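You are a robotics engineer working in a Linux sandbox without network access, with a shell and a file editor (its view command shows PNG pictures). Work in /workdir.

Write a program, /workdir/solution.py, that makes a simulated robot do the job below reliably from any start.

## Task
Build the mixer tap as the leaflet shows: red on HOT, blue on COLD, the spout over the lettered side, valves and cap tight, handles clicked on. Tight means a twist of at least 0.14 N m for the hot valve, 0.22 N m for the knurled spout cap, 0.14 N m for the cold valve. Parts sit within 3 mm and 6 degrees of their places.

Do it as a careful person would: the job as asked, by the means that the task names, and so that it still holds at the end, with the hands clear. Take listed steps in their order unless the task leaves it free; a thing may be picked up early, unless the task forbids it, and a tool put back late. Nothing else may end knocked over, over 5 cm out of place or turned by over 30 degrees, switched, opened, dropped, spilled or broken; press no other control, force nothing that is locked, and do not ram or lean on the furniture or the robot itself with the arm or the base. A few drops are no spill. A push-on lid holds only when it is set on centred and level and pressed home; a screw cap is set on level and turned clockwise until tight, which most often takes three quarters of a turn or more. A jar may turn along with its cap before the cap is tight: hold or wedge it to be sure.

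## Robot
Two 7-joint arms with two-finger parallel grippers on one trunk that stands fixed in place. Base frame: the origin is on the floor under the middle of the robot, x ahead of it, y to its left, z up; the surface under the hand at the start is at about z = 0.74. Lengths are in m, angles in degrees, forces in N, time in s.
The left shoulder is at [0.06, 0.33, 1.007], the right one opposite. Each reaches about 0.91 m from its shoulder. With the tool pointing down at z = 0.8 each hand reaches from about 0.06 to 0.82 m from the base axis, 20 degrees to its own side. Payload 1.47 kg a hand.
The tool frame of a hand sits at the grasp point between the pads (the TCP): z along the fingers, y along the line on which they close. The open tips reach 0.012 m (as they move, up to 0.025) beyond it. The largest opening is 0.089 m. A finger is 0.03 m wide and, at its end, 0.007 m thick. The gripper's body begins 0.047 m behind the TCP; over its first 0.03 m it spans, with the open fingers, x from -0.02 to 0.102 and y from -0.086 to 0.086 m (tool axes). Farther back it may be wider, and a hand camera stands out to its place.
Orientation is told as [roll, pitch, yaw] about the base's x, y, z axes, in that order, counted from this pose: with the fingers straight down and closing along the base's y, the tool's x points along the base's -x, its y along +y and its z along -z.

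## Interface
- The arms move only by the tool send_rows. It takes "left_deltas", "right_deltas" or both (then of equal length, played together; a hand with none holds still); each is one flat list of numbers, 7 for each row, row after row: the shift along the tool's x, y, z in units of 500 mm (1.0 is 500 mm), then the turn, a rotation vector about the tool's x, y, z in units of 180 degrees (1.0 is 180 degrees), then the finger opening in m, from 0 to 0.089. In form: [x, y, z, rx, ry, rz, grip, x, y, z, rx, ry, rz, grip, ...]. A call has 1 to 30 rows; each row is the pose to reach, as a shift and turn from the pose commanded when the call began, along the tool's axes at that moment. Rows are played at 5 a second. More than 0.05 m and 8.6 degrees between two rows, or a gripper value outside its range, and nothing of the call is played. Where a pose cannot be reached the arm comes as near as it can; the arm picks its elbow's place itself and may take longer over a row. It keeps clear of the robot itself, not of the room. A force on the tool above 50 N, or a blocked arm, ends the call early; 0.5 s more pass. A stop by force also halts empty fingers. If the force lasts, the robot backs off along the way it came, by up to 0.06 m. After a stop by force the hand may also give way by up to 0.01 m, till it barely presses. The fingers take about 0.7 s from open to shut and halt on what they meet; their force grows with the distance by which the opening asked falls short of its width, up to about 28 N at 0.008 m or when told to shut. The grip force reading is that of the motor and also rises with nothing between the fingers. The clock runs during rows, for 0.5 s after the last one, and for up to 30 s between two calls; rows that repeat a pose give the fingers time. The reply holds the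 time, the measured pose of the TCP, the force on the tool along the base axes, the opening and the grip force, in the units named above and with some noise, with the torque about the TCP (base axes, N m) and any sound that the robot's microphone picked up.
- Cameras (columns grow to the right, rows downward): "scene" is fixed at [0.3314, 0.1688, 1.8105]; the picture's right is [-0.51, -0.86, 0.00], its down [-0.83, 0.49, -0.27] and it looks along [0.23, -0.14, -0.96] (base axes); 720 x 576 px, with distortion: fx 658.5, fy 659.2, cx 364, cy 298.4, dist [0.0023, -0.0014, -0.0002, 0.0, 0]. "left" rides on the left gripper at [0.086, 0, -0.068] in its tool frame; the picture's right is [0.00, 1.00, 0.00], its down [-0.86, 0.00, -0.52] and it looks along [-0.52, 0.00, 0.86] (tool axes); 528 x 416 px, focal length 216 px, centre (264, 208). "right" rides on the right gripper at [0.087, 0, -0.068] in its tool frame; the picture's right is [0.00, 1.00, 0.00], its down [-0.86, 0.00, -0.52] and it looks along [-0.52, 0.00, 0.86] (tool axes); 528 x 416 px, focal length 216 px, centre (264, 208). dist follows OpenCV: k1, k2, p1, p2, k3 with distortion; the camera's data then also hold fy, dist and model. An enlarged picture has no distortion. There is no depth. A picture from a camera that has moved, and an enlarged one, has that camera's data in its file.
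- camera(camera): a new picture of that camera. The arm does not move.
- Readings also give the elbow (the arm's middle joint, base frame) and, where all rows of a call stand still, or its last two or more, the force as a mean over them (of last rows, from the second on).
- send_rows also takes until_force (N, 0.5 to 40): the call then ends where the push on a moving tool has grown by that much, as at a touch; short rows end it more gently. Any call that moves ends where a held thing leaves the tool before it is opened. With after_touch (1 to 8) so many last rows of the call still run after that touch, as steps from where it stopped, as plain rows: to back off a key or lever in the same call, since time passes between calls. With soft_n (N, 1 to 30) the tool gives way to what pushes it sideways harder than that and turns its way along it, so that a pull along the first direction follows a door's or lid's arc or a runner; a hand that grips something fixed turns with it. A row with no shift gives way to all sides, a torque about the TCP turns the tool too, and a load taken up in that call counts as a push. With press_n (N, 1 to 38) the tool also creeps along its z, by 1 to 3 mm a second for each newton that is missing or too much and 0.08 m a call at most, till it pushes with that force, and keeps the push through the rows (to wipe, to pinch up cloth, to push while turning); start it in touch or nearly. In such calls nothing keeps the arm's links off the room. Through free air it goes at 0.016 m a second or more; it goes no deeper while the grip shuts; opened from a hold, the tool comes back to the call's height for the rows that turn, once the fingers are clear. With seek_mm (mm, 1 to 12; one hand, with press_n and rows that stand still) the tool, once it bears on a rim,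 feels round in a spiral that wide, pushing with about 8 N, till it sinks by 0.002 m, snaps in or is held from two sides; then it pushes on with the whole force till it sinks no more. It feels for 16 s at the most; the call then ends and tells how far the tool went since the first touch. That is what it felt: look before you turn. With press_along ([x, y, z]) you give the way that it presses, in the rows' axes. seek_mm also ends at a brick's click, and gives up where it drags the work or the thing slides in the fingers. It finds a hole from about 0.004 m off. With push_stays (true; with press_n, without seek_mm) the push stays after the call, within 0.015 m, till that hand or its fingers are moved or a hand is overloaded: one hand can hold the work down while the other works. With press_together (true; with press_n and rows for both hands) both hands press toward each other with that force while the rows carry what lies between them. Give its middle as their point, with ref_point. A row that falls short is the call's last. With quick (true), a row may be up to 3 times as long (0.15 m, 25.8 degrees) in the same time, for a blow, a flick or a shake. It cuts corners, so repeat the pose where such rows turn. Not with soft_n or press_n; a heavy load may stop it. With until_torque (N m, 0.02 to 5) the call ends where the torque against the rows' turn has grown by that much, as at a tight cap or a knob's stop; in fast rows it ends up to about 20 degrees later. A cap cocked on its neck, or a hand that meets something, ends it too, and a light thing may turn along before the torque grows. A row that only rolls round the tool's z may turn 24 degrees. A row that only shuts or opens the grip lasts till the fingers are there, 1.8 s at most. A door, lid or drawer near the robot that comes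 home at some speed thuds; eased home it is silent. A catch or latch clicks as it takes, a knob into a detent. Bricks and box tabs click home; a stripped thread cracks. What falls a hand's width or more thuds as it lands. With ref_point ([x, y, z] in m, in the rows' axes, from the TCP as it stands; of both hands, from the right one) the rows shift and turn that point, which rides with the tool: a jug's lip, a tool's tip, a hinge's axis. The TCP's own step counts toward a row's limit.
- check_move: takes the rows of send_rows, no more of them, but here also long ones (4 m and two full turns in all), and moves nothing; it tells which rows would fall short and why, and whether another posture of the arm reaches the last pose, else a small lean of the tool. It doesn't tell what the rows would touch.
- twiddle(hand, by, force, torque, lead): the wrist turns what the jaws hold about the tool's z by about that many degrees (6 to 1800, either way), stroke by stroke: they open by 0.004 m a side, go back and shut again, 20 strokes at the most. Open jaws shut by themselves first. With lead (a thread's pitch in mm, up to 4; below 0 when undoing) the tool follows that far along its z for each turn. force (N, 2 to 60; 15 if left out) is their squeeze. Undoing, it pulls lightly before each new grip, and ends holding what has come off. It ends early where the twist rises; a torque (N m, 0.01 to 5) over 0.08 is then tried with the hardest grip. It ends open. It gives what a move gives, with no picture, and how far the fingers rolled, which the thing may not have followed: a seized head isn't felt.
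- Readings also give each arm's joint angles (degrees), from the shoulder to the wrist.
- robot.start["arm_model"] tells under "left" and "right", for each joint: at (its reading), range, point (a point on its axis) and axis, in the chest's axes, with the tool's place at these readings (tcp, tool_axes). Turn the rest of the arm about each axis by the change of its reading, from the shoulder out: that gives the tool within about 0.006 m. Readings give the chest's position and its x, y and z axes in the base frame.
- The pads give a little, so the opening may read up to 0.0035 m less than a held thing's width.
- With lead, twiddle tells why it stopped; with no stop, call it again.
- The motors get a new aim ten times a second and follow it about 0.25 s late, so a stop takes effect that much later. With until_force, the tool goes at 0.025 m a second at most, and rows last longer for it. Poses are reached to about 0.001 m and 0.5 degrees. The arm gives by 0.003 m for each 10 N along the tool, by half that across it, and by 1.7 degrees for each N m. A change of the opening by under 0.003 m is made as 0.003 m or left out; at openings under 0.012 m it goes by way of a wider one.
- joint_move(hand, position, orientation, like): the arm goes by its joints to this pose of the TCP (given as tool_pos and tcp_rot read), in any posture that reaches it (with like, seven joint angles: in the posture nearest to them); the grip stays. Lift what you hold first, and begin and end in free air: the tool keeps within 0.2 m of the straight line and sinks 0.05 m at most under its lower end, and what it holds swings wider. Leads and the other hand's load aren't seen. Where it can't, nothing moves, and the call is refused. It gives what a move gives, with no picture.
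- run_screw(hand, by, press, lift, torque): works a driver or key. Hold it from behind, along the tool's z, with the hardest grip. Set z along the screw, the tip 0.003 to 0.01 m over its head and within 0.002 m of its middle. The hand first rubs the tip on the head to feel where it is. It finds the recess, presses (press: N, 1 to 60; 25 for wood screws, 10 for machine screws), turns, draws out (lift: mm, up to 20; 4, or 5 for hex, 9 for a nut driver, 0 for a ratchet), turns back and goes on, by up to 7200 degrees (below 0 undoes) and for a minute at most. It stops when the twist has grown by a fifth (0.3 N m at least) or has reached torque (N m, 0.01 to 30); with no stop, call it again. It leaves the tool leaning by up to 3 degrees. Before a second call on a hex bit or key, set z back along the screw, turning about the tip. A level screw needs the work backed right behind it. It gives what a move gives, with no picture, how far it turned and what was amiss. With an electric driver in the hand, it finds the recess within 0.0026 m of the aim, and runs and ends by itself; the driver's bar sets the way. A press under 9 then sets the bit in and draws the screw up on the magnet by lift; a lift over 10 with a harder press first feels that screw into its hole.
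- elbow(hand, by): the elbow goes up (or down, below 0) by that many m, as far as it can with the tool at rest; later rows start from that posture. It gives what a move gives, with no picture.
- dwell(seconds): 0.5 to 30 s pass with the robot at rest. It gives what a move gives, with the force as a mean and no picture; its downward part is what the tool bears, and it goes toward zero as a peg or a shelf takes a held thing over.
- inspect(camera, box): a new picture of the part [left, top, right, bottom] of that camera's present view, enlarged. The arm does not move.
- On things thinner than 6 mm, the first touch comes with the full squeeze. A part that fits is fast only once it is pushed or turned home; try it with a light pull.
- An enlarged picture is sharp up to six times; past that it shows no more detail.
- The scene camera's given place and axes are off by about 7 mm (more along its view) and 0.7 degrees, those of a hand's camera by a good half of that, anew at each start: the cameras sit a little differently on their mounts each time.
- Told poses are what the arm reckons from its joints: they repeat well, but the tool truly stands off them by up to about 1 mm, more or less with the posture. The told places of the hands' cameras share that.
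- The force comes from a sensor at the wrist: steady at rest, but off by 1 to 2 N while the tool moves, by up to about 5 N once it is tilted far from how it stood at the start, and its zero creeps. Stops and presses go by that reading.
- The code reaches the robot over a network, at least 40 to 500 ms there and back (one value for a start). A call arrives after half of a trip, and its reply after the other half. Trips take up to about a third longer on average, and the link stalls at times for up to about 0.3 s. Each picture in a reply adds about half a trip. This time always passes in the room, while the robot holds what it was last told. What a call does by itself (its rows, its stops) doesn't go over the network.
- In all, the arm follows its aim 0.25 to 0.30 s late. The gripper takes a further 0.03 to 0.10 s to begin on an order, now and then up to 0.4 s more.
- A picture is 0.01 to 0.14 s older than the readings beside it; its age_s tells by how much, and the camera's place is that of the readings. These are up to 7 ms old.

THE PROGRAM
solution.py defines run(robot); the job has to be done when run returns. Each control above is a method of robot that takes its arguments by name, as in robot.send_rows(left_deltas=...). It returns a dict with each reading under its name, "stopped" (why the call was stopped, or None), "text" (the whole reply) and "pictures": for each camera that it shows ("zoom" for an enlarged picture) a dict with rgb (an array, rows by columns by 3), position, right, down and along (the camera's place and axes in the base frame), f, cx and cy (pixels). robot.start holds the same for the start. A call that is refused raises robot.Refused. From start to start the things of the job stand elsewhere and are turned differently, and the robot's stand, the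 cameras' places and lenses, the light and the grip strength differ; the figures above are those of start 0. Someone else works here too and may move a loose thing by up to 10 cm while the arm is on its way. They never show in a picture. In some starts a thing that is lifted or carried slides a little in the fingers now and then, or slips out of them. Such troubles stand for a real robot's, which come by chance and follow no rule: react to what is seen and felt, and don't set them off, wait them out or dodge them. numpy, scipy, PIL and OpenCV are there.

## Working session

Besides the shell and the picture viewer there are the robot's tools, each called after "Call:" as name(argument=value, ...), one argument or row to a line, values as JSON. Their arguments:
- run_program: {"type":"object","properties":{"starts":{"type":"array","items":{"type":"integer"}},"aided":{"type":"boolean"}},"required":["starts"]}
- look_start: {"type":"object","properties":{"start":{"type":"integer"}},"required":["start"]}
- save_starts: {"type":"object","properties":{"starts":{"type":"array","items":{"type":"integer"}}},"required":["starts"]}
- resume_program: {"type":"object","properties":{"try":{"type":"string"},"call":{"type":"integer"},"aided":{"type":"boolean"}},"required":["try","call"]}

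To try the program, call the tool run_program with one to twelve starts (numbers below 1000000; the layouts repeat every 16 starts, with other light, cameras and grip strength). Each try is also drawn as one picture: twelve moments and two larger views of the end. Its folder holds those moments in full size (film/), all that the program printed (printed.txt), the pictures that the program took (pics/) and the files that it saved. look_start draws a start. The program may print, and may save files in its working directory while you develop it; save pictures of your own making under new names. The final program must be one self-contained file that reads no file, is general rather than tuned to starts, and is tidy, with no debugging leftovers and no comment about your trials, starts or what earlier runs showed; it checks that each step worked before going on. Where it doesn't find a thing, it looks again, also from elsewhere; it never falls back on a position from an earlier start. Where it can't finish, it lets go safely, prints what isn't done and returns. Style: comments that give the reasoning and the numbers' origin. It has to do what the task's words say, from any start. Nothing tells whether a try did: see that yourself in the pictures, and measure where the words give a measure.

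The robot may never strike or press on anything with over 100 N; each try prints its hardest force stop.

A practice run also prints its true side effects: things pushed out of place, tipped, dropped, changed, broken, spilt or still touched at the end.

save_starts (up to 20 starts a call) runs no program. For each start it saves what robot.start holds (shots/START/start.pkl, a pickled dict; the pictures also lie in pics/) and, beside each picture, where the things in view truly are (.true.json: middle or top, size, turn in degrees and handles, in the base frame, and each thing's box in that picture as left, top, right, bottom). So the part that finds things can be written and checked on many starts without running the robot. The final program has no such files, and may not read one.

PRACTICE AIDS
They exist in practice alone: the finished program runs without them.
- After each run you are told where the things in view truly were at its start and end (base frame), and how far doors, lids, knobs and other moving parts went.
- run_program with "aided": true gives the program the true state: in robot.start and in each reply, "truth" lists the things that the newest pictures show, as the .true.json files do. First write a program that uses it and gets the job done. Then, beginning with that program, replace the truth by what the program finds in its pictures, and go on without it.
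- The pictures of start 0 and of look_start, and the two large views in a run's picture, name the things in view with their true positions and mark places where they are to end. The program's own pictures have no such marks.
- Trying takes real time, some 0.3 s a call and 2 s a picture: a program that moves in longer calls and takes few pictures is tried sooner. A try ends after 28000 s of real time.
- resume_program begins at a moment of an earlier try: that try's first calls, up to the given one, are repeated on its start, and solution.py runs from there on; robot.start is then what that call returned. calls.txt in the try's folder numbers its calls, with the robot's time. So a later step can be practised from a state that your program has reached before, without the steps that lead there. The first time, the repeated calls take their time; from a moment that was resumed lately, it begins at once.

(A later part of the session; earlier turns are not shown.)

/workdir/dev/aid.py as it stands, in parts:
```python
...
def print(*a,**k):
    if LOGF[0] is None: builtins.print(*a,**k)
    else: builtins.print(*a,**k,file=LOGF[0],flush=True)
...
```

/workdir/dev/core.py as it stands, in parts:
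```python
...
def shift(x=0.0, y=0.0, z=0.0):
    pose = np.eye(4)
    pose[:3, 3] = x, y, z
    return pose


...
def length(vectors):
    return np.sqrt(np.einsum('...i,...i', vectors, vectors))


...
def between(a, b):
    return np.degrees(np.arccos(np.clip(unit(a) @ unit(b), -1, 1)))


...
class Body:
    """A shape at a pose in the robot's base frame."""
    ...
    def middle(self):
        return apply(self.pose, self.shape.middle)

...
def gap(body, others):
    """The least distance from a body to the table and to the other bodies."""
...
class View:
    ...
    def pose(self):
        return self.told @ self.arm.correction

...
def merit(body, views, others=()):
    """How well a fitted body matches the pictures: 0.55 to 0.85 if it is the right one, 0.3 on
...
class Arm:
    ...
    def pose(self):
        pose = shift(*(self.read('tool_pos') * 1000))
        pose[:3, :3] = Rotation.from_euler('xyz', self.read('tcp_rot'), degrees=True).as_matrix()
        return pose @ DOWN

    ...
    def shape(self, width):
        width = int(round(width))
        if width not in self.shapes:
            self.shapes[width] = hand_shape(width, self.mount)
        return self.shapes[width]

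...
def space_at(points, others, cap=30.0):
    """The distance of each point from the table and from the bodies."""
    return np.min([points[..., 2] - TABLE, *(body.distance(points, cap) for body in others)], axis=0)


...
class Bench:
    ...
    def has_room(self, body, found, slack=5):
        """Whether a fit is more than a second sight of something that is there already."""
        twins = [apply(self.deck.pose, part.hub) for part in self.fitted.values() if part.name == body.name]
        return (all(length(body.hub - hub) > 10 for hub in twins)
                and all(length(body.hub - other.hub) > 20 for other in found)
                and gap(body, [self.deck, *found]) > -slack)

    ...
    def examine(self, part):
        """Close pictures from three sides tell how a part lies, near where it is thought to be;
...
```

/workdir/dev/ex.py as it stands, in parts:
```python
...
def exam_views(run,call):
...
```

```bash
cd /workdir; cat dev/src/g_job.py
```

```text
# ------------------------------------------------------------------ handling

# A part that can't be stood up at once is first laid on its side.  A ring balances on its edge
# at a tilt of 78 degrees and a handle on its balls at 96; from these they fall towards their feet.
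TOPPLE = {'base ring': 70, 'glide ring': 70, 'handle': 85}


class Plan:
    def __init__(self, score, arm=None, hold=None, goal=None):
        self.score, self.arm, self.hold, self.goal = score, arm, hold, goal


class Handler(Bench):
    """Picks parts up and sets them down."""

    held = None     # the arm that carries a part, the part, and the tool's pose where it took it

    def plan(self, arm, part, goals, leans, tilt=0):
        """The hold that leaves most room both where the part is and at one of the poses, of that
        tilt, that `goals` gives for the hold.  Among equals, the one that turns the wrist least."""
        others, picks = self.others(part), []
        if length(part.middle - arm.shoulder) > 850 or arm.sign * part.middle[1] < -260:
            return Plan(0.0)

        def turning(a, b):
            return 1 - abs(arm.posture(a)[2] - arm.posture(b)[2]) / 1500

        for lean, (spare, worth) in itertools.product(leans, ((7.0, 1.0), (3.5, 0.6))):
            for hold in holds(part, lean, spare, tilt == 0, others):
                tool = part.pose @ hold.pose
                # Leaning by more than 66 degrees where it sets the part down, the hand hits the table.
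                if abs(between(hold.pose[:3, 2], -UP) - tilt) > 66.4:
                    continue
                if gap(Body(arm.shape(hold.opening), tool), [part]) < 0.5:
                    continue
                score = room(arm, tool, (hold.width, hold.opening), others) * worth
                # A grip by the ends is the less sure, and so is one with a finger over the other.
                score *= (1 - 0.7 * (abs(hold.pose[2, 1]) > 0.9)) * (1 - abs(tool[2, 1]))
                picks.append((score * turning(arm.pose, tool), hold))
        best = Plan(0.0)
        for score, hold in sorted(picks, key=lambda pick: -pick[0]):
            if score <= best.score + 0.02:
                break
            ends = [(turning(part.pose @ hold.pose, goal @ hold.pose), arm.ease(goal @ hold.pose), goal)
                    for goal in goals(hold)]
            for worth, ease, goal in sorted(ends, key=lambda end: -end[0] * end[1]):
                if min(score, ease * worth) <= best.score + 0.02:
                    break
                there = room(arm, goal @ hold.pose, (hold.width, hold.width + 12), others) * worth
                if min(score, there) > best.score:
                    best = Plan(min(score, there), arm, hold, goal)
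        return best

    def berths(self, part, ways):
        """The part's poses on the best places of the bare table in front of the robot, lying
        each of these ways.  The table's edge may be as far out as x = 300."""
        others = self.others(part)
        spots = grid(np.arange(370, 500, 40), np.arange(-100, 260, 50), [TABLE])
        space = np.min([other.distance(spots + 8 * UP, cap=110.0) for other in others], axis=0)
        ease = np.array([self.left.ease(tool_pose(spot + 28 * UP, 180)) for spot in spots])
        worth, poses = np.minimum(space / 110, ease), []
        for k, way in itertools.product(np.argsort(-worth)[:10], ways):
            pose = shift(*spots[k]) @ turn(z=bearing(spots[k] - self.left.shoulder)) @ way
            skin = part.at(pose).skin()
            if (worth[k] > 0.7 * worth.max() and skin[:, 0].min() > 330
                    and min(other.distance(skin).min() for other in others) > 15):
                poses.append(pose)
        return poses

    def sight(self, arm, part):
        """Find the part again near where it was, in a close picture from where the hand is."""
        view, others = arm.view(surround(part, 18)), self.others(part)
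        found = search(spun(part), [view], square(15, 1.5), 1.5, others)
        found = fit(found, [view], (3, 2, 1, 0.7), LEANING if 2 < part.tilt < 178 else STANDING, others)
        if merit(found, [view], others) < 0.35:
            raise Trouble(f'the {part.name} is not where it was')
        # Of the turns in which it looks the same, keep the one for which the hold was planned.
        spin = turn_of(inverse(part.pose) @ found.pose)[2]
        part.pose = found.pose @ turn(z=wrapped(spin, PERIOD.get(part.name, 1e-6)) - spin)

    def in_hand(self, arm, part, view, others=()):
        """Measure how the part sits in the fingers, where it may have slid down or swung."""
        if arm.width < 4:
            raise Trouble(f'the {part.name} is not in the fingers')
        pivot, scored = shift(*part.hub) @ axes_of(arm.pose), []
        for slid, swung in itertools.product((0, 2.5, 5, 7.5, 10, 12.5, -2.5), (0, -7, 7)):
            start = part.at(shift(z=-slid) @ pivot @ turn(y=swung) @ inverse(pivot) @ part.pose)
            found = fit(start, [view], (2, 1.5, 1, 0.7), (0.8, 1, 1.5, 1, 3, 4), others, frame=arm.pose)
            # One picture tells distance poorly, so the likelier fit is one that has not moved,
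            # or else has moved straight down.
            moved, lean = found.hub - part.hub, between(found.pose[:3, 2], part.pose[:3, 2])
            doubt = 0.02 * length(moved[:2]) + 0.003 * (abs(moved[2]) + lean)
            scored.append((merit(found, [view], others) - doubt, found))
        found = max(scored, key=lambda entry: entry[0])[1]
        if merit(found, [view], others) < 0.3:
            raise Trouble(f'the {part.name} sits badly in the fingers')
        part.pose = found.pose

    def close_on(self, arm, tool, width, name, drop=40):
        """Feel down to a pose with open fingers and shut them on something of a known width."""
        if arm.feel(backed(tool, drop), tool) > 2.5:
            raise Trouble(f'the fingers met something beside the {name}')
        arm.set_grip(SHUT)
        if abs(arm.width - width) > 5:
            raise Trouble(f'the fingers missed the {name}')

    def pick(self, arm, part, hold):
        arm.grip = hold.opening
        self.travel(arm, backed(part.pose @ hold.pose, 50))
        self.sight(arm, part)
        self.close_on(arm, part.pose @ hold.pose, hold.width, part.name)
        self.held = arm, part, arm.pose
        # Straight up till it is clear, for it may hang on a fitting.
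        rises = (z for z in (18, 33, 48, 63) if gap(part.at(shift(z=z) @ part.pose), self.others(part)) > 6)
        self.carry(arm, part, arm.move, shift(z=next(rises, 78)) @ arm.pose, stride=10)

    @staticmethod
    def carry(arm, part, motion, *goals, **options):
        """Make one of the arm's motions and keep track of the part in its fingers."""
        carried = inverse(arm.pose) @ part.pose
        try:
            return motion(*goals, **options)
        finally:
            part.pose = arm.pose @ carried

    @staticmethod
    def tool_for(arm, part, goal):
        return goal @ inverse(part.pose) @ arm.pose

    def let_go(self, arm, rise=50):
        self.held = None
        arm.set_grip(arm.width + 12)
        arm.move(backed(arm.pose, rise), stride=15)

    def set_down(self, arm, part, goal):
        self.travel(arm, shift(z=15) @ self.tool_for(arm, part, goal), part)
        self.in_hand(arm, part, arm.view(surround(part, 12)))
        tool = self.tool_for(arm, part, goal)
        if self.carry(arm, part, arm.feel, shift(z=8) @ tool, shift(z=-4) @ tool, force=3) > 9:
            raise Trouble(f'something is under the {part.name}')
        self.let_go(arm)
        part.pose = shift(*(part.pose - goal)[:2, 3]) @ goal

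    def relay(self, part, enough):
        """Move a part to where, and to how, the left hand can take it from straight above.
        The plainest way that scores `enough` is taken."""
        ways = [turn(z=yaw) for yaw in range(0, 360, 20)]
        if part.name == 'spout':
            # It tips onto its nozzle, which hangs 21.5 mm high and 107 mm beyond the foot's edge.
            ways = [way @ shift(x=-17) @ turn(y=11.3) @ shift(x=-19) for way in ways]
        standing = [goal for goal in self.berths(part, ways)
                    if part.name != 'spout' or self.left.ease(goal @ NECK) > 0.4]

        def handy(goal):
            """Whether the left hand can lean over the top of a lying part, to stand it up."""
            top, lean = bearing(goal[:3, 2]), 40 * unit(np.cross(UP, goal[:3, 2]))[:2]
            return max(self.left.ease(tool_pose(goal[:3, 3], top + side, lean)) for side in (0, 180)) > 0.4

        def goals(hold):
            if tilt == 0:
                return standing
            spin, flat = -bearing(hold.pose[:3, 2]), tilt == 90 and part.name not in TOPPLE
            ways = [resting(part.kind, HERE[0], yaw, tilt, spin).pose
                    for yaw in ((90, -90) if flat else range(0, 360, 45))]
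            return [goal for goal in self.berths(part, ways) if not flat or handy(goal)]

        # Best is to stand it up, next best to lay it on its side, and else it is moved as it lies.
        # The camera is in the way of turning it by more than a right angle at a time.
        gentle, steep = (-12, 12, -24, 24), (-35, 35, -30, 30, -45, 45, -55, 55, -60, 60)
        side = max(TOPPLE.get(part.name, 90), part.tilt - 90)
        tries = [(0, (0,)), (0, gentle)] if part.tilt < 30 else [
            (0, (0, *gentle, *steep)), (side, (0, -15, 15)), (side, (-24, 24, *steep)), (part.tilt, (0, *gentle))]
        best = Plan(0.0)
        for tilt, leans in tries:
            for arm in (self.left, self.right):
                best = max(best, self.plan(arm, part, goals, leans, tilt), key=lambda plan: plan.score)
            if best.score > enough:
                break
        if best.arm:
            self.pick(best.arm, part, best.hold)
            self.set_down(best.arm, part, best.goal)
        else:
            self.shove(part)
        steady = best.arm and (part.tilt < 30 or part.name == 'valve' and abs(part.tilt - 90) < 1)
        if not steady and not self.examine(part):
            raise Trouble(f'the {part.name} has rolled away')

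    def shove(self, part):
        """Push a part that is hemmed in by some 55 mm, with shut fingers, to where it offers most holds."""
        others, skin, choices = self.others(part), part.skin(), []
        level = max(skin[:, 2].min() + 4, part.middle[2] - 8) + tip_reach(SHUT)
        for angle in range(0, 360, 15):
            way = apply(turn(z=angle), (1, 0, 0))
            path = [part.at(shift(*(far * way + 4 * UP)) @ part.pose) for far in range(5, 56, 10)]
            if min(gap(moved, others) for moved in path) < -1:
                continue
            offers = len(holds(path[-1], 0, 7.0, False, others))
            # The shut fingers are 30 mm across; they come down 2 mm behind the part.
            behind = part.middle + way * (((skin - part.middle) @ way).min() - 17)
            for arm, side in itertools.product((self.left, self.right), range(0, 360, 90)):
                tools = [tool_pose(np.r_[(behind + far * way)[:2], level], angle + side) for far in (0, 20, 40, 62)]
                space = min(room(arm, tool, (SHUT,), others) for tool in tools)
                if space > 0:
                    choices.append((offers + space, arm, tools, path[-1].pose))
        if not choices:
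            raise Trouble(f'no way to grip the {part.name}')
        _, arm, tools, pose = max(choices, key=lambda choice: choice[0])
        arm.grip = SHUT
        self.travel(arm, shift(z=50) @ tools[0])
        if arm.feel(tools[0]) < 6 and arm.feel(tools[-1]) < 30:
            part.pose = pose
        arm.move(shift(z=50) @ arm.pose, stride=15)

    def free_hands(self):
        """After a mishap: put back what is still held, open the fingers and draw the hands up."""
        if self.held and self.held[0].width > 4:
            arm, part, origin = self.held
            try:
                self.carry(arm, part, arm.move, shift(z=30) @ arm.pose, stride=15)
                self.travel(arm, shift(z=30) @ origin, part)
                arm.feel(origin, force=3)
            except (Trouble, self.robot.Refused) as trouble:
                print(f'The {part.name} could not be put back: {trouble}.')
        self.held = None
        for arm in (self.left, self.right):
            if arm.pose[2, 3] < 950:
                arm.set_grip(arm.width + 12)
                arm.send(arm.through([backed(arm.pose, 30), shift(z=40) @ backed(arm.pose, 30)], 15))
```

```bash
cd /workdir; cat dev/src/h_steps.py
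```

```text
# ------------------------------------------------------------------- the job

class Step:
    """A part for a fitting.  Heights are over the deck's underside: `mouth` is the top of what
    the part goes over or into, `rest` is where its foot lands, and `home` where it is to end."""

    def __init__(self, name, colour, fitting, mouth, rest, home, tight=None):
        self.name, self.colour, self.fitting, self.tight = name, colour, fitting, tight
        self.mouth, self.rest, self.home = mouth, rest, home
        self.kind = name, colour

    def __str__(self):
        place = {'red': 'HOT', 'blue': 'COLD', 'post': 'the post'}[self.fitting]
        return f'{self.colour + " " if self.colour else ""}{self.name} on {place}'


# The leaflet's order.  A seat ends at 58, a tight valve's spindle at 98, and the post at 108.
STEPS = [
    *(Step('base ring', None, side, 58, 33, 33) for side in LABEL),
    *(Step('valve', side, side, 58, 46.5, 42.4, tight=0.14) for side in LABEL),
    *(Step('shroud', None, side, 99, 45, 45) for side in LABEL),
    *(Step('handle', side, side, 99, 84.8, 83.9) for side in LABEL),
    Step('glide ring', None, 'post', 108, 41, 41),
    Step('spout', None, 'post', 108, 50, 50),
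    Step('cap', None, 'post', 108, 98.5, 95, tight=0.22),
]
SPOUT, CAP = STEPS[-2:]
# The neck belongs at -90 on the deck, but the cap drags it clockwise by 2 as it comes tight.
ASKEW = -88.5
# To press a part home: the fingers' opening, the height of the face that they bear on, and the
# most force.  Push fits take up to 45 N, and the arm stops itself at 50.
PRESS = {'base ring': (34, 12, 12), 'glide ring': (25, 9, 12), 'shroud': (12, 35.5, 12),
         'spout': (25, 45, 46), 'handle': (SHUT, 28, 47)}
# To turn a part: the height of the finger tips, some 4 mm clear of the seat or the spout, and
# the degrees of a step in winding it tight.  The pads creep on the round cap, so it takes more.
TURN = {'valve': (62.5, 1.5), 'cap': (99.5, 3.0)}


class Builder(Handler):
    """Carries out the leaflet's steps."""

    drawn = 0.0         # how far the deck has been moved
    clicked = False     # whether the present step's part was heard to snap in
    swivelled = False   # whether the spout has been turned on its post

    def goals(self, step):
        """The spout's neck goes over the lettered side, a handle's arms along the deck's edges."""
        yaws = {'spout': (ASKEW,), 'handle': (0, 90, 180, 270)}.get(step.name, range(0, 360, 15))
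        goals = [self.site(step.fitting, step.rest) @ turn(z=yaw) for yaw in yaws]
        if step.name == 'spout' and self.left.ease(goals[0] @ NECK) < 0.4:
            # The wrist is near its end there: the spout goes on askew and is swivelled later.
            goals += [goals[0] @ turn(z=yaw) for yaw in (-35, 35)]
        return goals

    def draw_deck(self):
        """If a fitting is too far out for an upright hand, which reaches 709 mm at the height of
        the work, draw the deck in by its post: no more than 42 mm, as things may move by 50."""
        arm, others = self.left, self.others(self.deck)

        def farthest(move):
            sites = np.array([self.site(fitting)[:3, 3] for fitting in FITTING])
            return length((sites + move - arm.shoulder)[:, :2]).max()

        def space(move):
            return gap(self.deck.at(shift(*(move + 4 * UP)) @ self.deck.pose), others)

        way = min(farthest(HERE) - 688, 42 - self.drawn)
        inward = bearing(arm.shoulder - self.deck.middle)
        moves = [apply(turn(z=inward + side), (way, 0, 0)) for side in steps(50, 10)]
        moves = [move for move in moves if way > 10
                 and min(space(move / 2), space(1.2 * move)) > space(0 * move) - 1]
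        if not moves:
            return
        move = min(moves, key=farthest)
        # The fingers close along the way, so that one of them pushes the post ahead of it.
        grips = [tool_pose(self.site('post', 45 + tip_reach(22))[:3, 3], bearing(move) + side)
                 for side in (90, -90)]
        grip = max(grips, key=lambda grip: room(arm, grip, (36,), self.others()))
        arm.grip = 44.0
        self.travel(arm, shift(z=75) @ grip)
        self.close_on(arm, grip, 22, 'post', drop=75)
        self.drawn += length(move)
        self.carry(arm, self.deck, arm.move, shift(*move) @ arm.pose, stride=4)
        self.let_go(arm, 80)
        self.calibrate(arm)

    def beside(self, step, part):
        """How far a part is from the axis of the step's fitting."""
        return length((part.hub - self.site(step.fitting)[:3, 3])[:2])

    def choose(self, step):
        """The loose part for a step.  Of two alike: one that is on the fitting, else the left one."""
        parts = [part for part in self.loose if part.kind == step.kind]
        if not parts:
            raise Trouble(f'the {step.name} is not to be seen')
        return max(parts, key=lambda part: (self.beside(step, part) < 45, part.middle[1]))

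    def fetch(self, step, part):
        """Pick up a part with the left hand; returns where on the deck it is to go."""
        for enough in (0.2, 0.1, 0.03, 0.0):
            if part.tilt < 15:
                plan = self.plan(self.left, part, lambda hold: self.goals(step), (0,))
                if plan.score > enough:
                    self.pick(self.left, part, plan.hold)
                    return inverse(self.deck.pose) @ plan.goal
            self.relay(part, enough)
        raise Trouble(f'the {step.name} cannot be taken from above')

    def see_deck(self, view, part):
        """Follow the deck, as the camera sees it from here; one fitting tells little of its yaw."""
        seen = fit(self.deck, [view], (3, 2, 1, 0.7), (20, 20, 0.02, 0.02, 0.02, 0.15), [part])
        if merit(seen, [view], [part]) < 0.3:
            raise Trouble('the deck is not where it was')
        self.deck.pose = seen.pose

    def view_site(self, step, part):
        low = max(33, step.rest - 15)
        fitting = apply(self.site(step.fitting), grid((-24, 24), (-24, 24), (low, step.mouth)))
        return self.left.view(np.vstack([surround(part, 10), fitting]))

    def height(self, part):
        return part.pose[2, 3] - self.deck.pose[2, 3]

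    def set_on(self, step, part, goal):
        """Hold the part over its fitting, line the two up in one picture, and lower it by feel."""
        arm, entry = self.left, step.mouth - step.rest

        def tool(rise):
            return shift(z=rise) @ self.tool_for(arm, part, self.deck.pose @ goal)

        self.travel(arm, tool(entry + 14), part)
        for _ in range(5):
            view = self.view_site(step, part)
            self.in_hand(arm, part, view)
            self.see_deck(view, part)
            if gap(Body(arm.shape(arm.width + 12), tool(1)), self.others(part)) < 0:
                raise Trouble(f'the {part.name} has slid too far in the fingers')
            miss, lean = arm.error(tool(entry + 14))
            if miss > 4 or lean > 2.5:
                self.carry(arm, part, arm.move, tool(entry + 14), stride=10)
                continue
            rest = arm.read('wrist_force')
            self.carry(arm, part, arm.feel, tool(entry + 6), tool(-2))
            if self.height(part) > step.rest + 2:
                # It brushed the mouth.  A steady push goes on by 3 mm a row where it is free.
                rows = int(8 + (self.height(part) - step.rest) / 3)
                self.carry(arm, part, arm.send, [arm.pose] * min(rows, 30), press_n=9)
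            self.carry(arm, part, arm.ease_off, rest)
            if self.height(part) > step.rest + 2:
                self.in_hand(arm, part, self.view_site(step, part), [self.deck])
            if self.height(part) < step.mouth - 0.6 * entry:
                return self.let_go(arm)
            self.carry(arm, part, arm.move, tool(entry + 14), stride=10)
        raise Trouble(f'the {part.name} does not go on')

    def hover(self, step, part):
        """Take the open hand over a fitting, with the camera looking along the deck."""
        above = step.mouth + part.shape.skin[:, 2].max() + 40
        low, high = self.yaws_at(step, part, above - 25, 40)
        yaw = (low + high) / 2 + wrapped(bearing(self.deck.pose[:3, 0]) - (low + high) / 2, 180)
        self.left.grip = 60.0
        self.travel(self.left, tool_pose(self.site(step.fitting, above)[:3, 3], np.clip(yaw, low, high)))

    def look_on(self, step, part, sure=0.35):
        """Measure how a part sits on its fitting; returns its pose relative to where it is to end."""
        if step is SPOUT:
            self.hover(step, part)      # seen end on, the neck's reflections pass for its outline
        view = self.view_site(step, part)
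        self.see_deck(view, part)
        others, place = [self.deck], self.site(step.fitting)
        spin = turn(z=bearing((inverse(place) @ part.pose)[:3, 0]))
        starts = [part.at(place @ shift(z=z) @ spin) for z in np.arange(step.home, step.mouth + 2, 2)]
        fits = [fit(search(spun(start, 45), [view], HERE, 1.2, others), [view],
                    (2, 1.5, 1, 0.7), (0.7, 0.7, 3, 1, 1, 20), others) for start in starts[:14]]
        found = max(fits, key=lambda body: merit(body, [view], others))
        if merit(found, [view], others) < sure:
            raise Trouble(f'the {part.name} is not on its fitting')
        part.pose = found.pose
        return inverse(self.site(step.fitting, step.home)) @ part.pose

    def yaws_at(self, step, part, height, width):
        """The widest range of tool yaws, lowest and highest, in which the hand is free on a
        fitting with its tips at a height."""
        arm = self.left
        place = self.site(step.fitting, height + tip_reach(width))[:3, 3]
        yaws = bearing(place - arm.shoulder) + 180 + steps(135, 15)
        hands = (Body(arm.shape(max(width, 36)), shift(z=8) @ tool_pose(place, yaw)) for yaw in yaws)
        free = [gap(hand, self.others(part)) > 6 for hand in hands]
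        runs = [[yaw for yaw, _ in run] for clear, run in
                itertools.groupby(zip(yaws, free), key=lambda pair: pair[1]) if clear]
        if not runs:
            raise Trouble(f'no room for the hand at the {part.name}')
        widest = max(runs, key=len)
        return widest[0], widest[-1]

    def press(self, step, part):
        """Press a part home with the finger tips; returns whether it snapped in."""
        arm, (width, face, force) = self.left, PRESS[part.name]
        low, high = self.yaws_at(step, part, step.home + face, width)
        yaw = (low + high) / 2 + wrapped(yaw_and_lean(arm.pose)[0] - (low + high) / 2)
        top = self.site(step.fitting, self.height(part) + face + tip_reach(width))[:3, 3]
        tool = tool_pose(top, np.clip(yaw, low, high))
        self.travel(arm, shift(z=25) @ tool)
        arm.set_grip(width)
        rest = arm.read('wrist_force')
        arm.feel(shift(z=step.home - self.height(part) - 3) @ tool, force=4)
        arm.push(force, rest)
        snapped = 'snap' in arm.heard
        arm.move(shift(z=15) @ tool, stride=10)
        arm.grip = 60.0
        arm.move(shift(z=35) @ tool, stride=10)
        return snapped

    def screw(self, step, part):
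        """Turn a part clockwise, stroke by stroke, till it takes well over the twist asked for."""
        arm, width, period = self.left, WAIST[part.name][0], PERIOD.get(part.name, 15)
        tips, notch = TURN[part.name]
        low, high = self.yaws_at(step, part, tips, width + 10)
        if high - low < 75:
            raise Trouble(f'no room to turn the {part.name}')
        place = self.site(step.fitting, tips + tip_reach(width))[:3, 3]

        def yaw():
            return (low + high) / 2 + wrapped(yaw_and_lean(arm.pose)[0] - (low + high) / 2)

        def wind(by, pace, **options):
            # The tool follows the thread's lead of 1.5 mm a turn.
            angles = np.linspace(0, by, int(abs(by) / pace) + 2)[1:]
            rows = [arm.pose @ turn(z=angle) @ shift(z=angle / 240) for angle in angles]
            return arm.send(rows + rows[-1:] * (0 if options else 2), **options)

        def regrip():
            """Open, go back by whole flats and shut; returns what the twist reads without a load."""
            arm.set_grip(width + 10)
            back, start = (high - yaw() + 3) // period * period, tool_pose(place, yaw())
            rows = [start @ turn(z=-angle) for angle in np.linspace(0, back, int(back / 22) + 2)]
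            arm.send(rows + rows[-1:])
            arm.send(rows[-1:] * 3)     # the grip had drawn the tool aside; this centres it again
            zero = arm.read('torque')[2]
            arm.set_grip(SHUT)
            if abs(arm.width - width) > 5:
                raise Trouble(f'the fingers missed the {part.name}')
            return zero

        first = high - (high - bearing(part.pose[:3, 0])) % period
        arm.grip = width + 14
        self.travel(arm, shift(z=45) @ tool_pose(place, first))
        self.close_on(arm, tool_pose(place, first), width, part.name)
        for stroke in range(int(2200 / (high - low - 30))):
            # A light push lets the thread take.  A fast stroke ends some 15 degrees late, so it
            # ends at a low twist, and the rest is wound up in small steps, read at rest.
            push = {'press_n': 4} if stroke == 0 else {}
            stopped = wind(yaw() - low, 10, until_torque=0.6 * step.tight, **push)
            zero = regrip()
            twists = []
            while stopped and len(twists) * notch < (15 if max(twists, default=0) < 0.5 else 60):
                wind(notch, 1.5)
                twists.insert(0, (arm.read('torque')[2] - zero) / step.tight)
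                # Readings scatter by up to 0.1 N m, so the more of them agree the lower the bar.
                if any(sum(twists[:count]) > count * bar for count, bar in ((1, 2.3), (3, 1.6), (8, 1.35))):
                    return self.let_go(arm)
        raise Trouble(f'the {part.name} does not take the thread')

    def swivel(self, part, yaw):
        """Turn the spout on its post till its neck is at a yaw on the deck."""
        arm, goal = self.left, self.site('post', self.height(part)) @ turn(z=yaw)
        grip = max((NECK, NECK @ turn(z=180)),
                   key=lambda grip: min(arm.ease(part.pose @ grip), arm.ease(goal @ grip)))
        arm.grip = WAIST['spout'][0] + 14
        self.travel(arm, shift(z=50) @ part.pose @ grip)
        self.close_on(arm, part.pose @ grip, WAIST['spout'][0], 'spout')
        by, pivot = bearing((inverse(part.pose) @ goal)[:3, 0]), self.site('post')
        rows = [pivot @ turn(z=angle) @ inverse(pivot) @ arm.pose
                for angle in np.linspace(0, by, int(abs(by) / 3) + 2)]
        self.carry(arm, part, arm.send, rows + rows[-1:])
        self.let_go(arm)

    def seated(self, step, part):
        return self.height(part) < step.rest + 3 and part.tilt < 6 and self.beside(step, part) < 5

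    def fasten(self, step, part):
        """Screw or press home a part that rests on its fitting, and see that it is there."""
        off = self.look_on(step, part)
        if not self.seated(step, part):
            raise Trouble(f'the {part.name} is stuck part way on')
        if step.tight:
            self.screw(step, part)
            off = self.look_on(step, part)
        elif step.name == 'handle' or off[2, 3] > 1.8:
            self.clicked |= self.press(step, part)
            off = self.look_on(step, part)
        if step.name == 'spout':
            yaw, slack = (-90, 4) if CAP in self.fitted else (ASKEW, 2)
            if abs(bearing(off[:3, 0]) - yaw) > slack:
                self.swivelled = True
                self.swivel(part, yaw)
                off = self.look_on(step, part)
            if abs(bearing(off[:3, 0]) - yaw) > slack:
                raise Trouble('the spout is not over the lettered side')
        if step.name == 'handle' and not self.clicked:
            raise Trouble('the handle has not clicked')
        if length(off[:3, 3]) > 2.4 or part.tilt > 4:
            raise Trouble(f'the {part.name} is not home')

    def find_on(self, step):
        """See whether the step's part is on its fitting."""
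        part = Body(SHAPES[step.name], self.site(step.fitting, step.rest) @ turn(z=-90), *step.kind)
        try:
            self.hover(step, part)
            self.look_on(step, part, 0.45)
        except Trouble:
            return False
        self.loose.append(part)
        return True

    def recover(self, step, attempt):
        """After a mishap: find the step's part on its fitting, or by a new survey.  Either look
        can err, so they take turns in going first."""
        self.free_hands()
        if attempt % 2 and self.find_on(step):
            return
        count = self.wanted().count(step.kind)
        self.survey(self.wanted(), attempt)
        self.find_fallen(step.kind, step.fitting, count)
        if not attempt % 2 and [body.kind for body in self.loose].count(step.kind) < count:
            self.find_on(step)

    def wanted(self):
        return [step.kind for step in STEPS if step not in self.fitted]

    def install(self, step, first=0):
        """Carry out a step, with new attempts after mishaps; returns whether it is done."""
        self.clicked = False
        for attempt in range(first, 10):
            part = None
            try:
                if attempt:
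                    self.recover(step, attempt)
                part = self.choose(step)
                if self.seated(step, part):
                    self.hover(step, part)
                else:
                    self.draw_deck()
                    self.set_on(step, part, self.fetch(step, part))
                self.fasten(step, part)
                self.mount(step, part)
                return True
            except (Trouble, self.robot.Refused) as trouble:
                print(f'{step}: {trouble}.')
                self.loose = [body for body in self.loose if body is not part]
        return False

    def revisit(self, step):
        self.mount(step, None)
        return self.install(step, first=1)

    def begin(self):
        for attempt in range(4):
            try:
                self.survey(self.wanted(), attempt)
                return True
            except (Trouble, self.robot.Refused) as trouble:
                print(f'Looking over the table: {trouble}.')
        return False

    def build(self):
        if self.begin() and all(self.install(step) for step in STEPS):
            # The cap may have dragged the spout too far, and turning that back may ease the cap.
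            self.swivelled = False
            if self.revisit(SPOUT) and self.swivelled:
                self.revisit(CAP)


def run(robot):
    job = Builder(robot)
    job.build()
    try:
        job.free_hands()
        job.park(job.left)
    except (Trouble, robot.Refused) as trouble:
        print(f'Drawing back: {trouble}.')
    undone = ', '.join(str(step) for step in STEPS if step not in job.fitted)
    print(f'Not done: {undone}.' if undone else 'The tap is built.')
```

```bash
cd /workdir; cat dev/t11.py dev/t12.py dev/ex.py dev/sv.py dev/t5.py dev/aid2.py dev/x4.py dev/x6.py dev/aid.py
```

```text
# t11.py RUN:call ... : examine again on recorded views, from a place that is off
from ex import *
rng=np.random.default_rng(1)
for a in sys.argv[1:]:
    run,call=a.split(':'); run='019_start'+run; B,V,true=exam_views(run,int(call)); q=iter(V)
    B.look_at=lambda *a:None; B.left.view=B.right.view=lambda *a:next(q)
    part=Body(true.shape,shift(*(true.middle+np.r_[rng.uniform(-18,18,2),0]-true.shape.middle)),*true.kind); t=time.time()
    ok=B.examine(part)
    print(a,true.name,ok,(part.middle-true.middle).round(1) if ok else '',round(part.tilt),round(true.tilt),round(merit(part,V,B.others()),2),f'{time.time()-t:.0f}s',flush=True)
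from ex import *
import core
def diff(a,b):
    return length(a.middle-b.middle),between(a.pose[:3,2],b.pose[:3,2])
for a in sys.argv[1:]:
    run,call=a.split(':'); run='019_start'+run; B,V,true=exam_views(run,int(call)); others=B.others(); size=true.shape.radius; out=a+' '+true.name
    if a in ('65:573','68:592'): true=fit(true,V,(4,3,2,1.5,1),(20,20,.02,1,1,20)); out+=f' {merit(true,V):.2f}'
    for tol in (2.5,1.8):
        spots=true.middle+(4.6,-1.7,1.5)+grid(*[steps(7,3.5)]*3)
        _r=core.ranked; core.ranked=lambda w,v,o,t,*x:(w,o); W,O=as_fallen(true.kind,V,spots); core.ranked=_r; t=time.time()
        E=[evidence(b,V,O,tol) for b in W]; t=time.time()-t; out+=f' | {tol} {t:.0f}s'
        for f in (lambda t,c:t-.3*c,lambda t,c:(t-.2*c)/np.sqrt(c+1),lambda t,c:t/(c+10)):
            S=[f(e[0],e[1]) for e in E]; R=[W[i].at(shift(*O[S[i].argmax()])@W[i].pose) for i in np.argsort([-s.max() for s in S])]
            out+=' '+str([i for i,b in enumerate(R) if diff(b,true)[0]<8 and diff(b,true)[1]<20][:2]).replace(' ','')
    print(out,flush=True)
# ex.py : helpers for the views of an examine note
from lo import *
def exam_views(run,call):
    rb=Replay('/workdir/runs/'+run); B,N,at=restore(run); n=[n for n in N if n['what']=='examine' and n['call']==call][0]; at(n); V=[]; i=call-1
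    while len(V)<3:
        if rb.rec[i][0]=='inspect':
            j=i
            while 'left_tool_pos' not in rb.rec[j][2]: j-=1
            B.left.reply=B.right.reply=rb.rec[j][2]; V.insert(0,View(rb.reply(i)['pictures']['zoom'],getattr(B,rb.rec[i][1]['camera'])))
        i-=1
    part=Body(SHAPES[n['name']],n['after'],n['name'],n['colour']); B.loose=[b for b in B.loose if length(b.hub-part.hub)>1]
    return B,V,part
if __name__=='__main__':
    ims=[]
    for a in sys.argv[1:]:
        run,call=a.split(':'); B,V,part=exam_views(run,int(call)); print(run,part.hub.round(),round(part.tilt),[round(merit(part,[v]),2) for v in V])
        ims+=[draw(v,[part],[B.deck]) for v in V]
    mont(ims,3,'/workdir/pics/a.png')
# sv.py RUN x y z ... : the sharpest two views of a point in the run's last survey, with the loose parts drawn
from lo import *
def survey_views(run,which=-1):
    rb=Replay('/workdir/runs/'+run); B,N,at=restore(run); ns=[n for n in N if n['what']=='survey']; n=ns[which]; at(n); V=[]; last=None
    first=n['call']-1; k=0
    while k<30:
        k+=rb.rec[first][0]=='inspect'; first-=1
    for i in range(first-8,n['call']):
        nm,kw,r=rb.rec[i]
        if 'left_tool_pos' in r: last=r
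        if nm=='inspect' and i>first:
            B.left.reply=B.right.reply=last; V.append(View(rb.reply(i)['pictures']['zoom'],getattr(B,kw['camera'])))
    return B,V,ns
CASES={'018_start52':(718,132,795),'018_start55':(639,282,796),'018_start57':(609,52,754),'018_start50':(541,326,764),'018_start62':(676,253,759),'018_start59':(639,22,760),'018_start53':(603,283,756),'018_start56':(249,210,753)}
if __name__=='__main__':
    ims=[]
    for run,p in CASES.items():
        B,V,ns=survey_views(run); p=np.array(p,float)
        near=[b for b in B.loose if length(b.hub-p)<50]; print(run,[(b.name,b.hub.round().tolist(),round(b.tilt)) for b in near])
        for v in (showing(V,p,2)+V[:2])[:2]:
            (u,w),s=v.project(p); im=draw(v,near,[],3); u,w=int(np.clip(u*3,190,528*3-190)),int(np.clip(w*3,150,416*3-150)); ims.append(im[w-150:w+150,u-190:u+190])
    mont(ims,4,'/workdir/pics/a.png')
from off import *
import core
from replay import Replay
from tr import truth
exec(open('/workdir/dev/aid.py').read().split('def truth_bodies')[1].join(['def truth_bodies','']).split('def run')[0])
run=sys.argv[1]; n=int(run.split('start')[1])%16
rb=Replay('/workdir/runs/'+run); B=Builder(rb); A={'left':B.left,'right':B.right}
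V=[]; last=rb.start
def mk(side,reply,pic): A[side].reply=reply; return View(pic,A[side])
for i,(nm,k,r) in enumerate(rb.rec):
    if 'left_tool_pos' in r: last=r
    for c,p in (rb.reply(i)['pictures'] if r.get('pictures') else {}).items():
        if k['camera']!='scene' and len(V)<54: V.append(mk(k['camera'],last,p))
if run<'011': V=V[32:42]+V[12:32]+V[42:]+V[:12]
q=iter(V)
B.photograph=lambda *a:[next(q) for _ in range(10)]
B.look_at_deck=lambda *a:[next(q) for _ in range(4)]
sc={}
_id=core.identify
def idf(*a):
    r=_id(*a); sc[id(r[1])]=r[0]; keep.append(r); return r
keep=[]; core.identify=idf
t=time.time(); B.survey([(s.name,s.colour) for s in STEPS],0)
TB=truth_bodies(truth(n)); s=f'{run} {time.time()-t:.0f}s '
for b in [B.deck]+B.loose:
    tb=min([x for x in TB if x.name==b.name],key=lambda x:length(x.middle-b.middle))
    s+=f"{b.name[:4]} {sc.get(id(b),0):.2f} {(b.middle-tb.middle).round().astype(int).tolist()}{round(b.tilt) or ''}; ".replace(', ',',')
ok=[b.middle for b in B.loose+B.holders]
print(s,len(B.loose),[b.name for b in B.holders],'false',round(max([r[0] for r in keep if r[1] and min(length(np.array(ok)-r[1].middle))>30],default=0),2))
pickle.dump([(b.name,b.colour,b.pose) for b in [B.deck]+B.fixtures+B.holders+B.loose],open(f'/workdir/dev/lay{n}.pkl','wb'))
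if len(sys.argv)>2: print([(r[1].name,round(r[0],2),r[1].middle.round().tolist()) for r in keep if r[0]>.45 and r[1] not in B.loose],len(keep))
import resource; print('peak MB',resource.getrusage(resource.RUSAGE_SELF).ru_maxrss//1024)
# ---- development: logging
LOG=print
def spy(cls,name,after):
    f=getattr(cls,name)
    def g(*a,**k):
        r=f(*a,**k); after(r,*a,**k); return r
    setattr(cls,name,g)
def ncall(x): return len(getattr(x.robot,'log',[]))
def _send(r,arm,poses,grips=None,**o):
    if len(poses) in (4,5) and arm.grip==0 and length(turn_of(inverse(poses[0])@poses[1]))>.5 and length((poses[0]-poses[1])[:3,3])<.1: state(arm,'wind')
    elif o or r or arm.reply.get('heard') or arm.reply[arm.side+'_wrist_force'][2]>8: state(arm,str(o))
spy(Arm,'send',_send)
spy(Arm,'set_grip',lambda r,arm,w: w==0 and state(arm,f'grip {w:.0f}'))
spy(Handler,'plan',lambda r,s,arm,part,goals,leans,*a,**k: print('plan',arm.side,part.name,part.colour,round(leans[0]),round(r.score,2), (r.hold.width,r.hold.spare,np.round(yaw_and_lean(part.pose@r.hold.pose)[1]).tolist(),r.goal[:2,3].round().tolist()) if r.arm else ''))
MERIT=[0]; BEST=[]
_merit=merit
def merit(*a,**k):
    MERIT[0]=_merit(*a,**k); BEST.append(round(float(MERIT[0]),2)); return MERIT[0]
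def snapshot(s):
    f=lambda B:[(b.name,b.colour,b.pose.copy()) for b in B]
    return dict(deck=s.deck.pose.copy(),fitted=f(s.fitted.values()),loose=f(s.loose),fixtures=f(s.fixtures),holders=f(s.holders),corr=(s.left.correction,s.right.correction))
def watch(cls,name,which):
    f=getattr(cls,name)
    def g(s,*a,**k):
        b=which(s,*a); p=b.pose.copy(); ok='FAIL'; snap=snapshot(s)
        try:
            r=f(s,*a,**k); ok=''; return r
        finally:
            NOTES.append(dict(snap,what=name,call=ncall(s),name=b.name,colour=b.colour,before=p,after=b.pose.copy(),ok=ok,index=s.loose.index(b) if b in s.loose else -1))
            d=shift(*-b.shape.middle)@inverse(p)@b.pose@shift(*b.shape.middle)
            print(f'   {name} #{ncall(s)}',b.name,fmt(d),round(MERIT[0],2),ok,('=> '+fmt(r)) if not ok and name=='look_on' else '')
    setattr(cls,name,g)
watch(Handler,'sight',lambda s,arm,part:part); watch(Handler,'in_hand',lambda s,arm,part,*a:part)
watch(Builder,'see_deck',lambda s,*a:s.deck); watch(Builder,'look_on',lambda s,step,part,*a:part)
spy(Bench,'calibrate',lambda r,s,arm: print('calibrated',arm.side,fmt(arm.correction),round(MERIT[0],2),'deck',fmt(s.deck.pose)))
spy(Bench,'survey',lambda r,s,*a: (NOTES.append(dict(snapshot(s),what='survey',call=ncall(s))),print(f'survey #{ncall(s)}',' '.join(f'{b.name[:4]}{b.hub.round().astype(int).tolist()}{round(b.tilt) or str()}'.replace(' ','') for b in s.fixtures+s.holders+s.loose))))
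_install=Builder.install
def _inst(s,step,*a,**k):
    print(f'==== {step} #{ncall(s)} t={s.left.reply["t"]}'); s.robot.dump(); return _install(s,step,*a,**k)
Builder.install=_inst
_examine=Bench.examine
def _ex(s,part):
    BEST[:]=[]; t=time.process_time(); at=part.middle.round().tolist(); r=_examine(s,part)
    NOTES.append(dict(snapshot(s),what='examine',call=ncall(s),name=part.name,colour=part.colour,after=part.pose.copy(),ok=r,at=at))
    print(f'examine #{ncall(s)}',part.name,at,r,part.middle.round().tolist() if r else '',round(part.tilt),sorted(BEST)[-3:],f'{time.process_time()-t:.0f}s'); return r
Bench.examine=_ex
spy(Builder,'find_on',lambda r,s,step: print('find_on',r))
spy(Handler,'shove',lambda r,s,part: print('shoved to',part.middle.round().tolist()))
_go=go
def go(robot):
    jobs=[]; init=Builder.__init__
    def keep(s,r): init(s,r); jobs.append(s)
    Builder.__init__=keep
    _go(robot)
    job=jobs[0]; builtins.print(len(job.fitted),'fitted')
# stress: drop each kind of part once on its way
import random, os
DROPPED=set(); CUR=[None]
_travel=Bench.travel
def _trav(s,arm,goal,held=None):
    if held and CUR[0] not in DROPPED and random.random()<(.3 if held.name=='base ring' else .45):
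        DROPPED.add(CUR[0]); s.park(s.right if arm is s.left else s.left)
        rows=arm.through(route(arm,goal,s.others(held),held),40.); k=random.randint(1,len(rows))
        before=inverse(arm.pose)@held.pose
        arm.send(rows[:k]+rows[k:k+3],[0.]*k+[arm.width+8]*len(rows[k:k+3]))
        held.pose=arm.pose@before
        arm.set_grip(arm.width+4); arm.move(shift(z=30)@arm.pose); arm.set_grip(0)
        print(f'DROP {held.name} at',(rows[k-1]@before)[:3,3].round().tolist())
        raise Trouble('forced drop')
    return _travel(s,arm,goal,held)
Bench.travel=_trav
_inst0=Builder.install
def _inst1(s,step,*a,**k):
    CUR[0]=step; ok=_inst0(s,step,*a,**k)
    if not ok: print('FAILED',step)
    return ok
Builder.install=_inst1
# ---- development helpers (not part of the final program)
import pickle, time, traceback
import builtins, sys
LOGF=[None]; NOTES=[]
def print(*a,**k):
    if LOGF[0] is None: builtins.print(*a,**k)
    else: builtins.print(*a,**k,file=LOGF[0],flush=True)
class Recorder:
    def __init__(s, robot):
        s.r=robot; s.Refused=robot.Refused; s.start=robot.start; s.log=[]; s.last=robot.start
    def __getattr__(s,name):
        def call(**k):
            r=getattr(s.r,name)(**k)
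            d=dict(r); d['pictures']={c:{a:b for a,b in p.items() if a!='rgb'} for c,p in r.get('pictures',{}).items()}
            s.log.append((name,k,d))
            if 'left_tool_pos' in r: s.last=r
            return r
        return call
    def dump(s):
        pickle.dump((s.start,s.log),open('log.pkl','wb')); pickle.dump(NOTES,open('notes.pkl','wb'))
def fmt(P): return 't'+str(np.round(P[:3,3],2).tolist())+' r'+str(np.round(turn_of(P),1).tolist())
def state(arm,tag=''):
    L,h=arm.reply,arm.side
    extra=[l for l in L['text'].split('\n') if not l.startswith(('t:','left_','right_','chest','left joints','right joints','stopped'))]
    print(f"#{len(getattr(arm.robot,'log',[]))} {tag} t={L['t']} p={np.round(arm.pose[:3,3],1).tolist()} r={L[h+'_tcp_rot']} F={L[h+'_wrist_force']} T={L[h+'_torque']} w={arm.width:.1f} gf={L[h+'_grasp_force']} {(L['stopped'] or '')[:60]}",*extra)
def truth_bodies(truth):
    out=[]
    for t in truth:
        if 'yaw' not in t: continue
        n=t['name']; c=np.array(t['centre'])*1000; yaw=t['yaw']; tilt=t['tilt']; foot=t['foot_top_z'][0]*1000
        colour='red' if n.startswith('hot') else 'blue' if n.startswith('cold') else None
        key=[k for k in ('deck','base ring','shroud','glide ring','neck spout','valve','handle','cap','tray','leaflet') if n.endswith(k)]
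        if not key: continue
        k=key[0].replace('neck ','')
        if k=='valve' and tilt>20: P=shift(*c)@turn(z=yaw-90)@turn(y=tilt)@turn(z=90)@shift(z=-28)
        elif k=='spout': P=shift(c[0],c[1],foot)@turn(z=yaw-90)@shift(x=-55)
        elif k=='leaflet':
            P=shift(c[0],c[1],TABLE)@turn(z=wrapped(yaw+90,180))@shift(x=-96)
        else: P=shift(c[0],c[1],foot)@turn(z=yaw)
        out.append(Body(SHAPES[k],P,k,colour))
    return out
go=run
def run(robot):
    robot=Recorder(robot); LOGF[0]=open('log.txt','w')
    try: go(robot)
    except Exception:
        print(traceback.format_exc()); builtins.print(traceback.format_exc().strip().split('\n')[-1])
    finally: robot.dump()
```

```bash
cd /workdir/dev; cat lo.py; cat > t13.py <<'EOF'
# t13.py RUN:call ... : why examine misses
from ex import *
import core
rng=np.random.default_rng(1)
for a in sys.argv[1:]:
    run,call=a.split(':'); run='019_start'+run; B,V,true=exam_views(run,int(call)); q=iter(V)
    B.look_at=lambda *a:None; B.left.view=B.right.view=lambda *a:next(q)
    part=Body(true.shape,shift(*(true.middle+np.r_[rng.uniform(-18,18,2),0]-true.shape.middle)),*true.kind)
    others=B.others()
    print(a,true.name,true.middle.round(),round(true.tilt),'merit',round(merit(true,V,others),2),'room',B.has_room(true,B.loose),'gap',round(gap(true,others),1),'space',space_at(true.middle[None],others,60.).round(1))
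    af=core.as_fallen
    def spy(kind,views,spots,others):
        print(' nearest spot',length(spots-true.middle).min().round(1),len(spots))
        for i,b in enumerate(af(kind,views,spots,others)):
            if i%8==0: print('  ',(b.middle-true.middle).round(),round(b.tilt))
            yield b
    core.as_fallen=spy
    ok=B.examine(part); core.as_fallen=af
    print(ok,(part.middle-true.middle).round(1),round(part.tilt))
EOF
time python3 t13.py 67:539 66:205 69:143
```

```text
# helpers: rebuild the job's state at a note of a run
from off import *
import core
from replay import Replay
def restore(run):
    rb=Replay('/workdir/runs/'+run); N=pickle.load(open(f'/workdir/runs/{run}/notes.pkl','rb')); B=Builder(rb)
    def at(n):
        mk=lambda L:[Body(SHAPES[a],p.copy(),a,c) for a,c,p in L]
        B.deck=Body(deck_shape(),n['deck'].copy(),'deck'); B.loose=mk(n['loose']); B.fixtures=mk(n['fixtures']); B.holders=mk(n['holders'])
        B.fitted={[s for s in STEPS if s.name==b.name and length(b.pose[:2,3]-FITTING[s.fitting])<20][0]:b for b in mk(n['fitted'])}; B.mount(None,None)
        B.left.correction,B.right.correction=n['corr']; i=n['call']-1
        while rb.rec[i][0]!='inspect': i-=1
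        j=i
        while 'left_tool_pos' not in rb.rec[j][2]: j-=1
        B.left.reply=B.right.reply=rb.rec[j][2]; arm=getattr(B,rb.rec[i][1]['camera'])
        return View(rb.reply(i)['pictures']['zoom'],arm)
    return B,N,at
67:539 shroud [722. 188. 823.] 26 merit 0.65 room True gap 3.4 space [3.8]
 nearest spot 2.3 1661
   [  0.  16. -70.] 162
   [-28.  58. -35.] 126
   [ -3.  16. -70.] 162
   [ 0.  2. -0.] 36
True [-0.  0. -0.] 26
66:205 base ring [579. 345. 755.] 23 merit 0.73 room True gap -0.5 space [9.4]
 nearest spot 3.3 582
   [ 1. -5. -6.] 18
   [-48.  48.  12.] 126
   [-55.  41.  -9.] 72
   [-48.  44.  12.] 126
False [-12.8  16.2   0. ] 0
69:143 base ring [612. 275. 757.] 17 merit 0.72 room True gap -0.8 space [7.4]
 nearest spot 3.9 611
   [ 14. -38.  45.] 108
   [ 32. -34.  41.] 108
   [ 0.  1. -1.] 18
   [-49. -34.  38.] 108
True [ 0.  0. -0.] 17
real	0m38.971s
user	0m38.986s
sys	0m0.632s
```

```bash
cd /workdir/dev; cat > t14.py <<'EOF'
from ex import *
import core
rng=np.random.default_rng(int(sys.argv[1]))
for a in sys.argv[2:]:
    run,call=a.split(':'); run='019_start'+run; B,V,true=exam_views(run,int(call)); q=iter(V)
    B.look_at=lambda *a:None; B.left.view=B.right.view=lambda *a:next(q)
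    part=Body(true.shape,shift(*(true.middle+np.r_[rng.uniform(-18,18,2),0]-true.shape.middle)),*true.kind)
    others=B.others()
    f=core.fit; L=[]
    def spy(b,v,r,*x,**k):
        o=f(b,v,r,*x,**k)
        if r[0]==5: L.append([b])
        else: L[-1].append(o)
        return o
    core.fit=spy
    ok=B.examine(part); core.fit=f
    print(a,ok)
    for b,o in L:
        if length(b.middle-true.middle)<15: print('  ',(b.middle-true.middle).round(),round(b.tilt),round(between(b.pose[:3,2],true.pose[:3,2])),'->',(o.middle-true.middle).round(1),round(between(o.pose[:3,2],true.pose[:3,2])),round(merit(o,V,others),2),round(gap(o,others),1))
EOF
time python3 t14.py 1 67:539 66:205; python3 t14.py 2 66:205 69:143
```

```text
67:539 True
   [-0.  0. -0.] 26 0 -> [-0.8 16.1 -3.9] 28 0.15 -2.0
   [ 0.  2. -0.] 36 11 -> [ 0. -0. -0.] 0 0.65 3.4
   [ 4. -1. -0.] 18 12 -> [ 0. -0.  0.] 0 0.65 3.5
   [-3. -1. -4.] 18 13 -> [ 0. -0.  0.] 0 0.65 3.3
   [-3.  2. -0.] 36 14 -> [-0.  0. -0.] 0 0.65 3.3
   [ 0.  2. -0.] 144 169 -> [-0.3  1.4 -3. ] 178 0.41 -5.8
   [-7. -1. -0.] 36 27 -> [-0.2 -0.2 -0.3] 1 0.63 2.7
   [-3. -1. -4.] 162 172 -> [-0.1  1.  -2.5] 176 0.42 -6.1
   [ 0. -1. -7.] 162 161 -> [ 0.2  1.1 -3.9] 172 0.38 -7.2
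66:205 False
   [ 1. -5. -6.] 18 8 -> [ 0.8 -4.7 -7.1] 2 0.44 -6.7
   [ 1. -5. -6.] 18 13 -> [ 0.8 -4.7 -7.1] 2 0.44 -6.6
   [ 1. -5. -2.] 36 18 -> [ 1.2 -2.7 -1.8] 17 0.36 -7.4
   [ 1. -5. -2.] 0 23 -> [ 0.1 -4.6 -1.9] 27 0.37 -1.0
   [-2. -5. -2.] 18 23 -> [-1.7 -5.5 -4.1] 27 0.3 -3.3
   [ 1. -5. -2.] 144 162 -> [ 1.7 -6.5 -3.5] 165 0.31 -6.3
   [ 1. -5. -2.] 18 28 -> [ 0.6 -5.1 -2.9] 27 0.29 -2.4
66:205 True
   [-0.  0.  0.] 23 0 -> [-7.7 -7.4 -1.9] 20 0.24 -2.5
   [-2. -4. -6.] 18 8 -> [ 0.2 -1.3 -1.8] 1 0.53 -2.0
   [-2. -4. -2.] 18 13 -> [-0.  0.  0.] 0 0.73 -0.6
   [ 2. -4. -2.] 36 18 -> [ 1.3 -2.1 -1.2] 17 0.37 -6.6
   [-2. -4. -2.] 0 23 -> [-0.9 -4.1 -1.5] 25 0.37 -1.5
   [-2. -4. -2.] 36 13 -> [-0.5 -2.9  0.3] 14 0.38 -4.7
   [-2. -7. -6.] 144 162 -> [-0.1 -7.9 -8.3] 172 0.36 -9.8
   [-2. -4. -2.] 18 23 -> [-2.2 -0.6 -1.6] 15 0.37 -2.3
   [-2. -4.  1.] 18 28 -> [-0.9 -1.6  0.7] 9 0.44 -0.3
69:143 False
real	0m25.890s
user	0m26.320s
sys	0m0.256s
```

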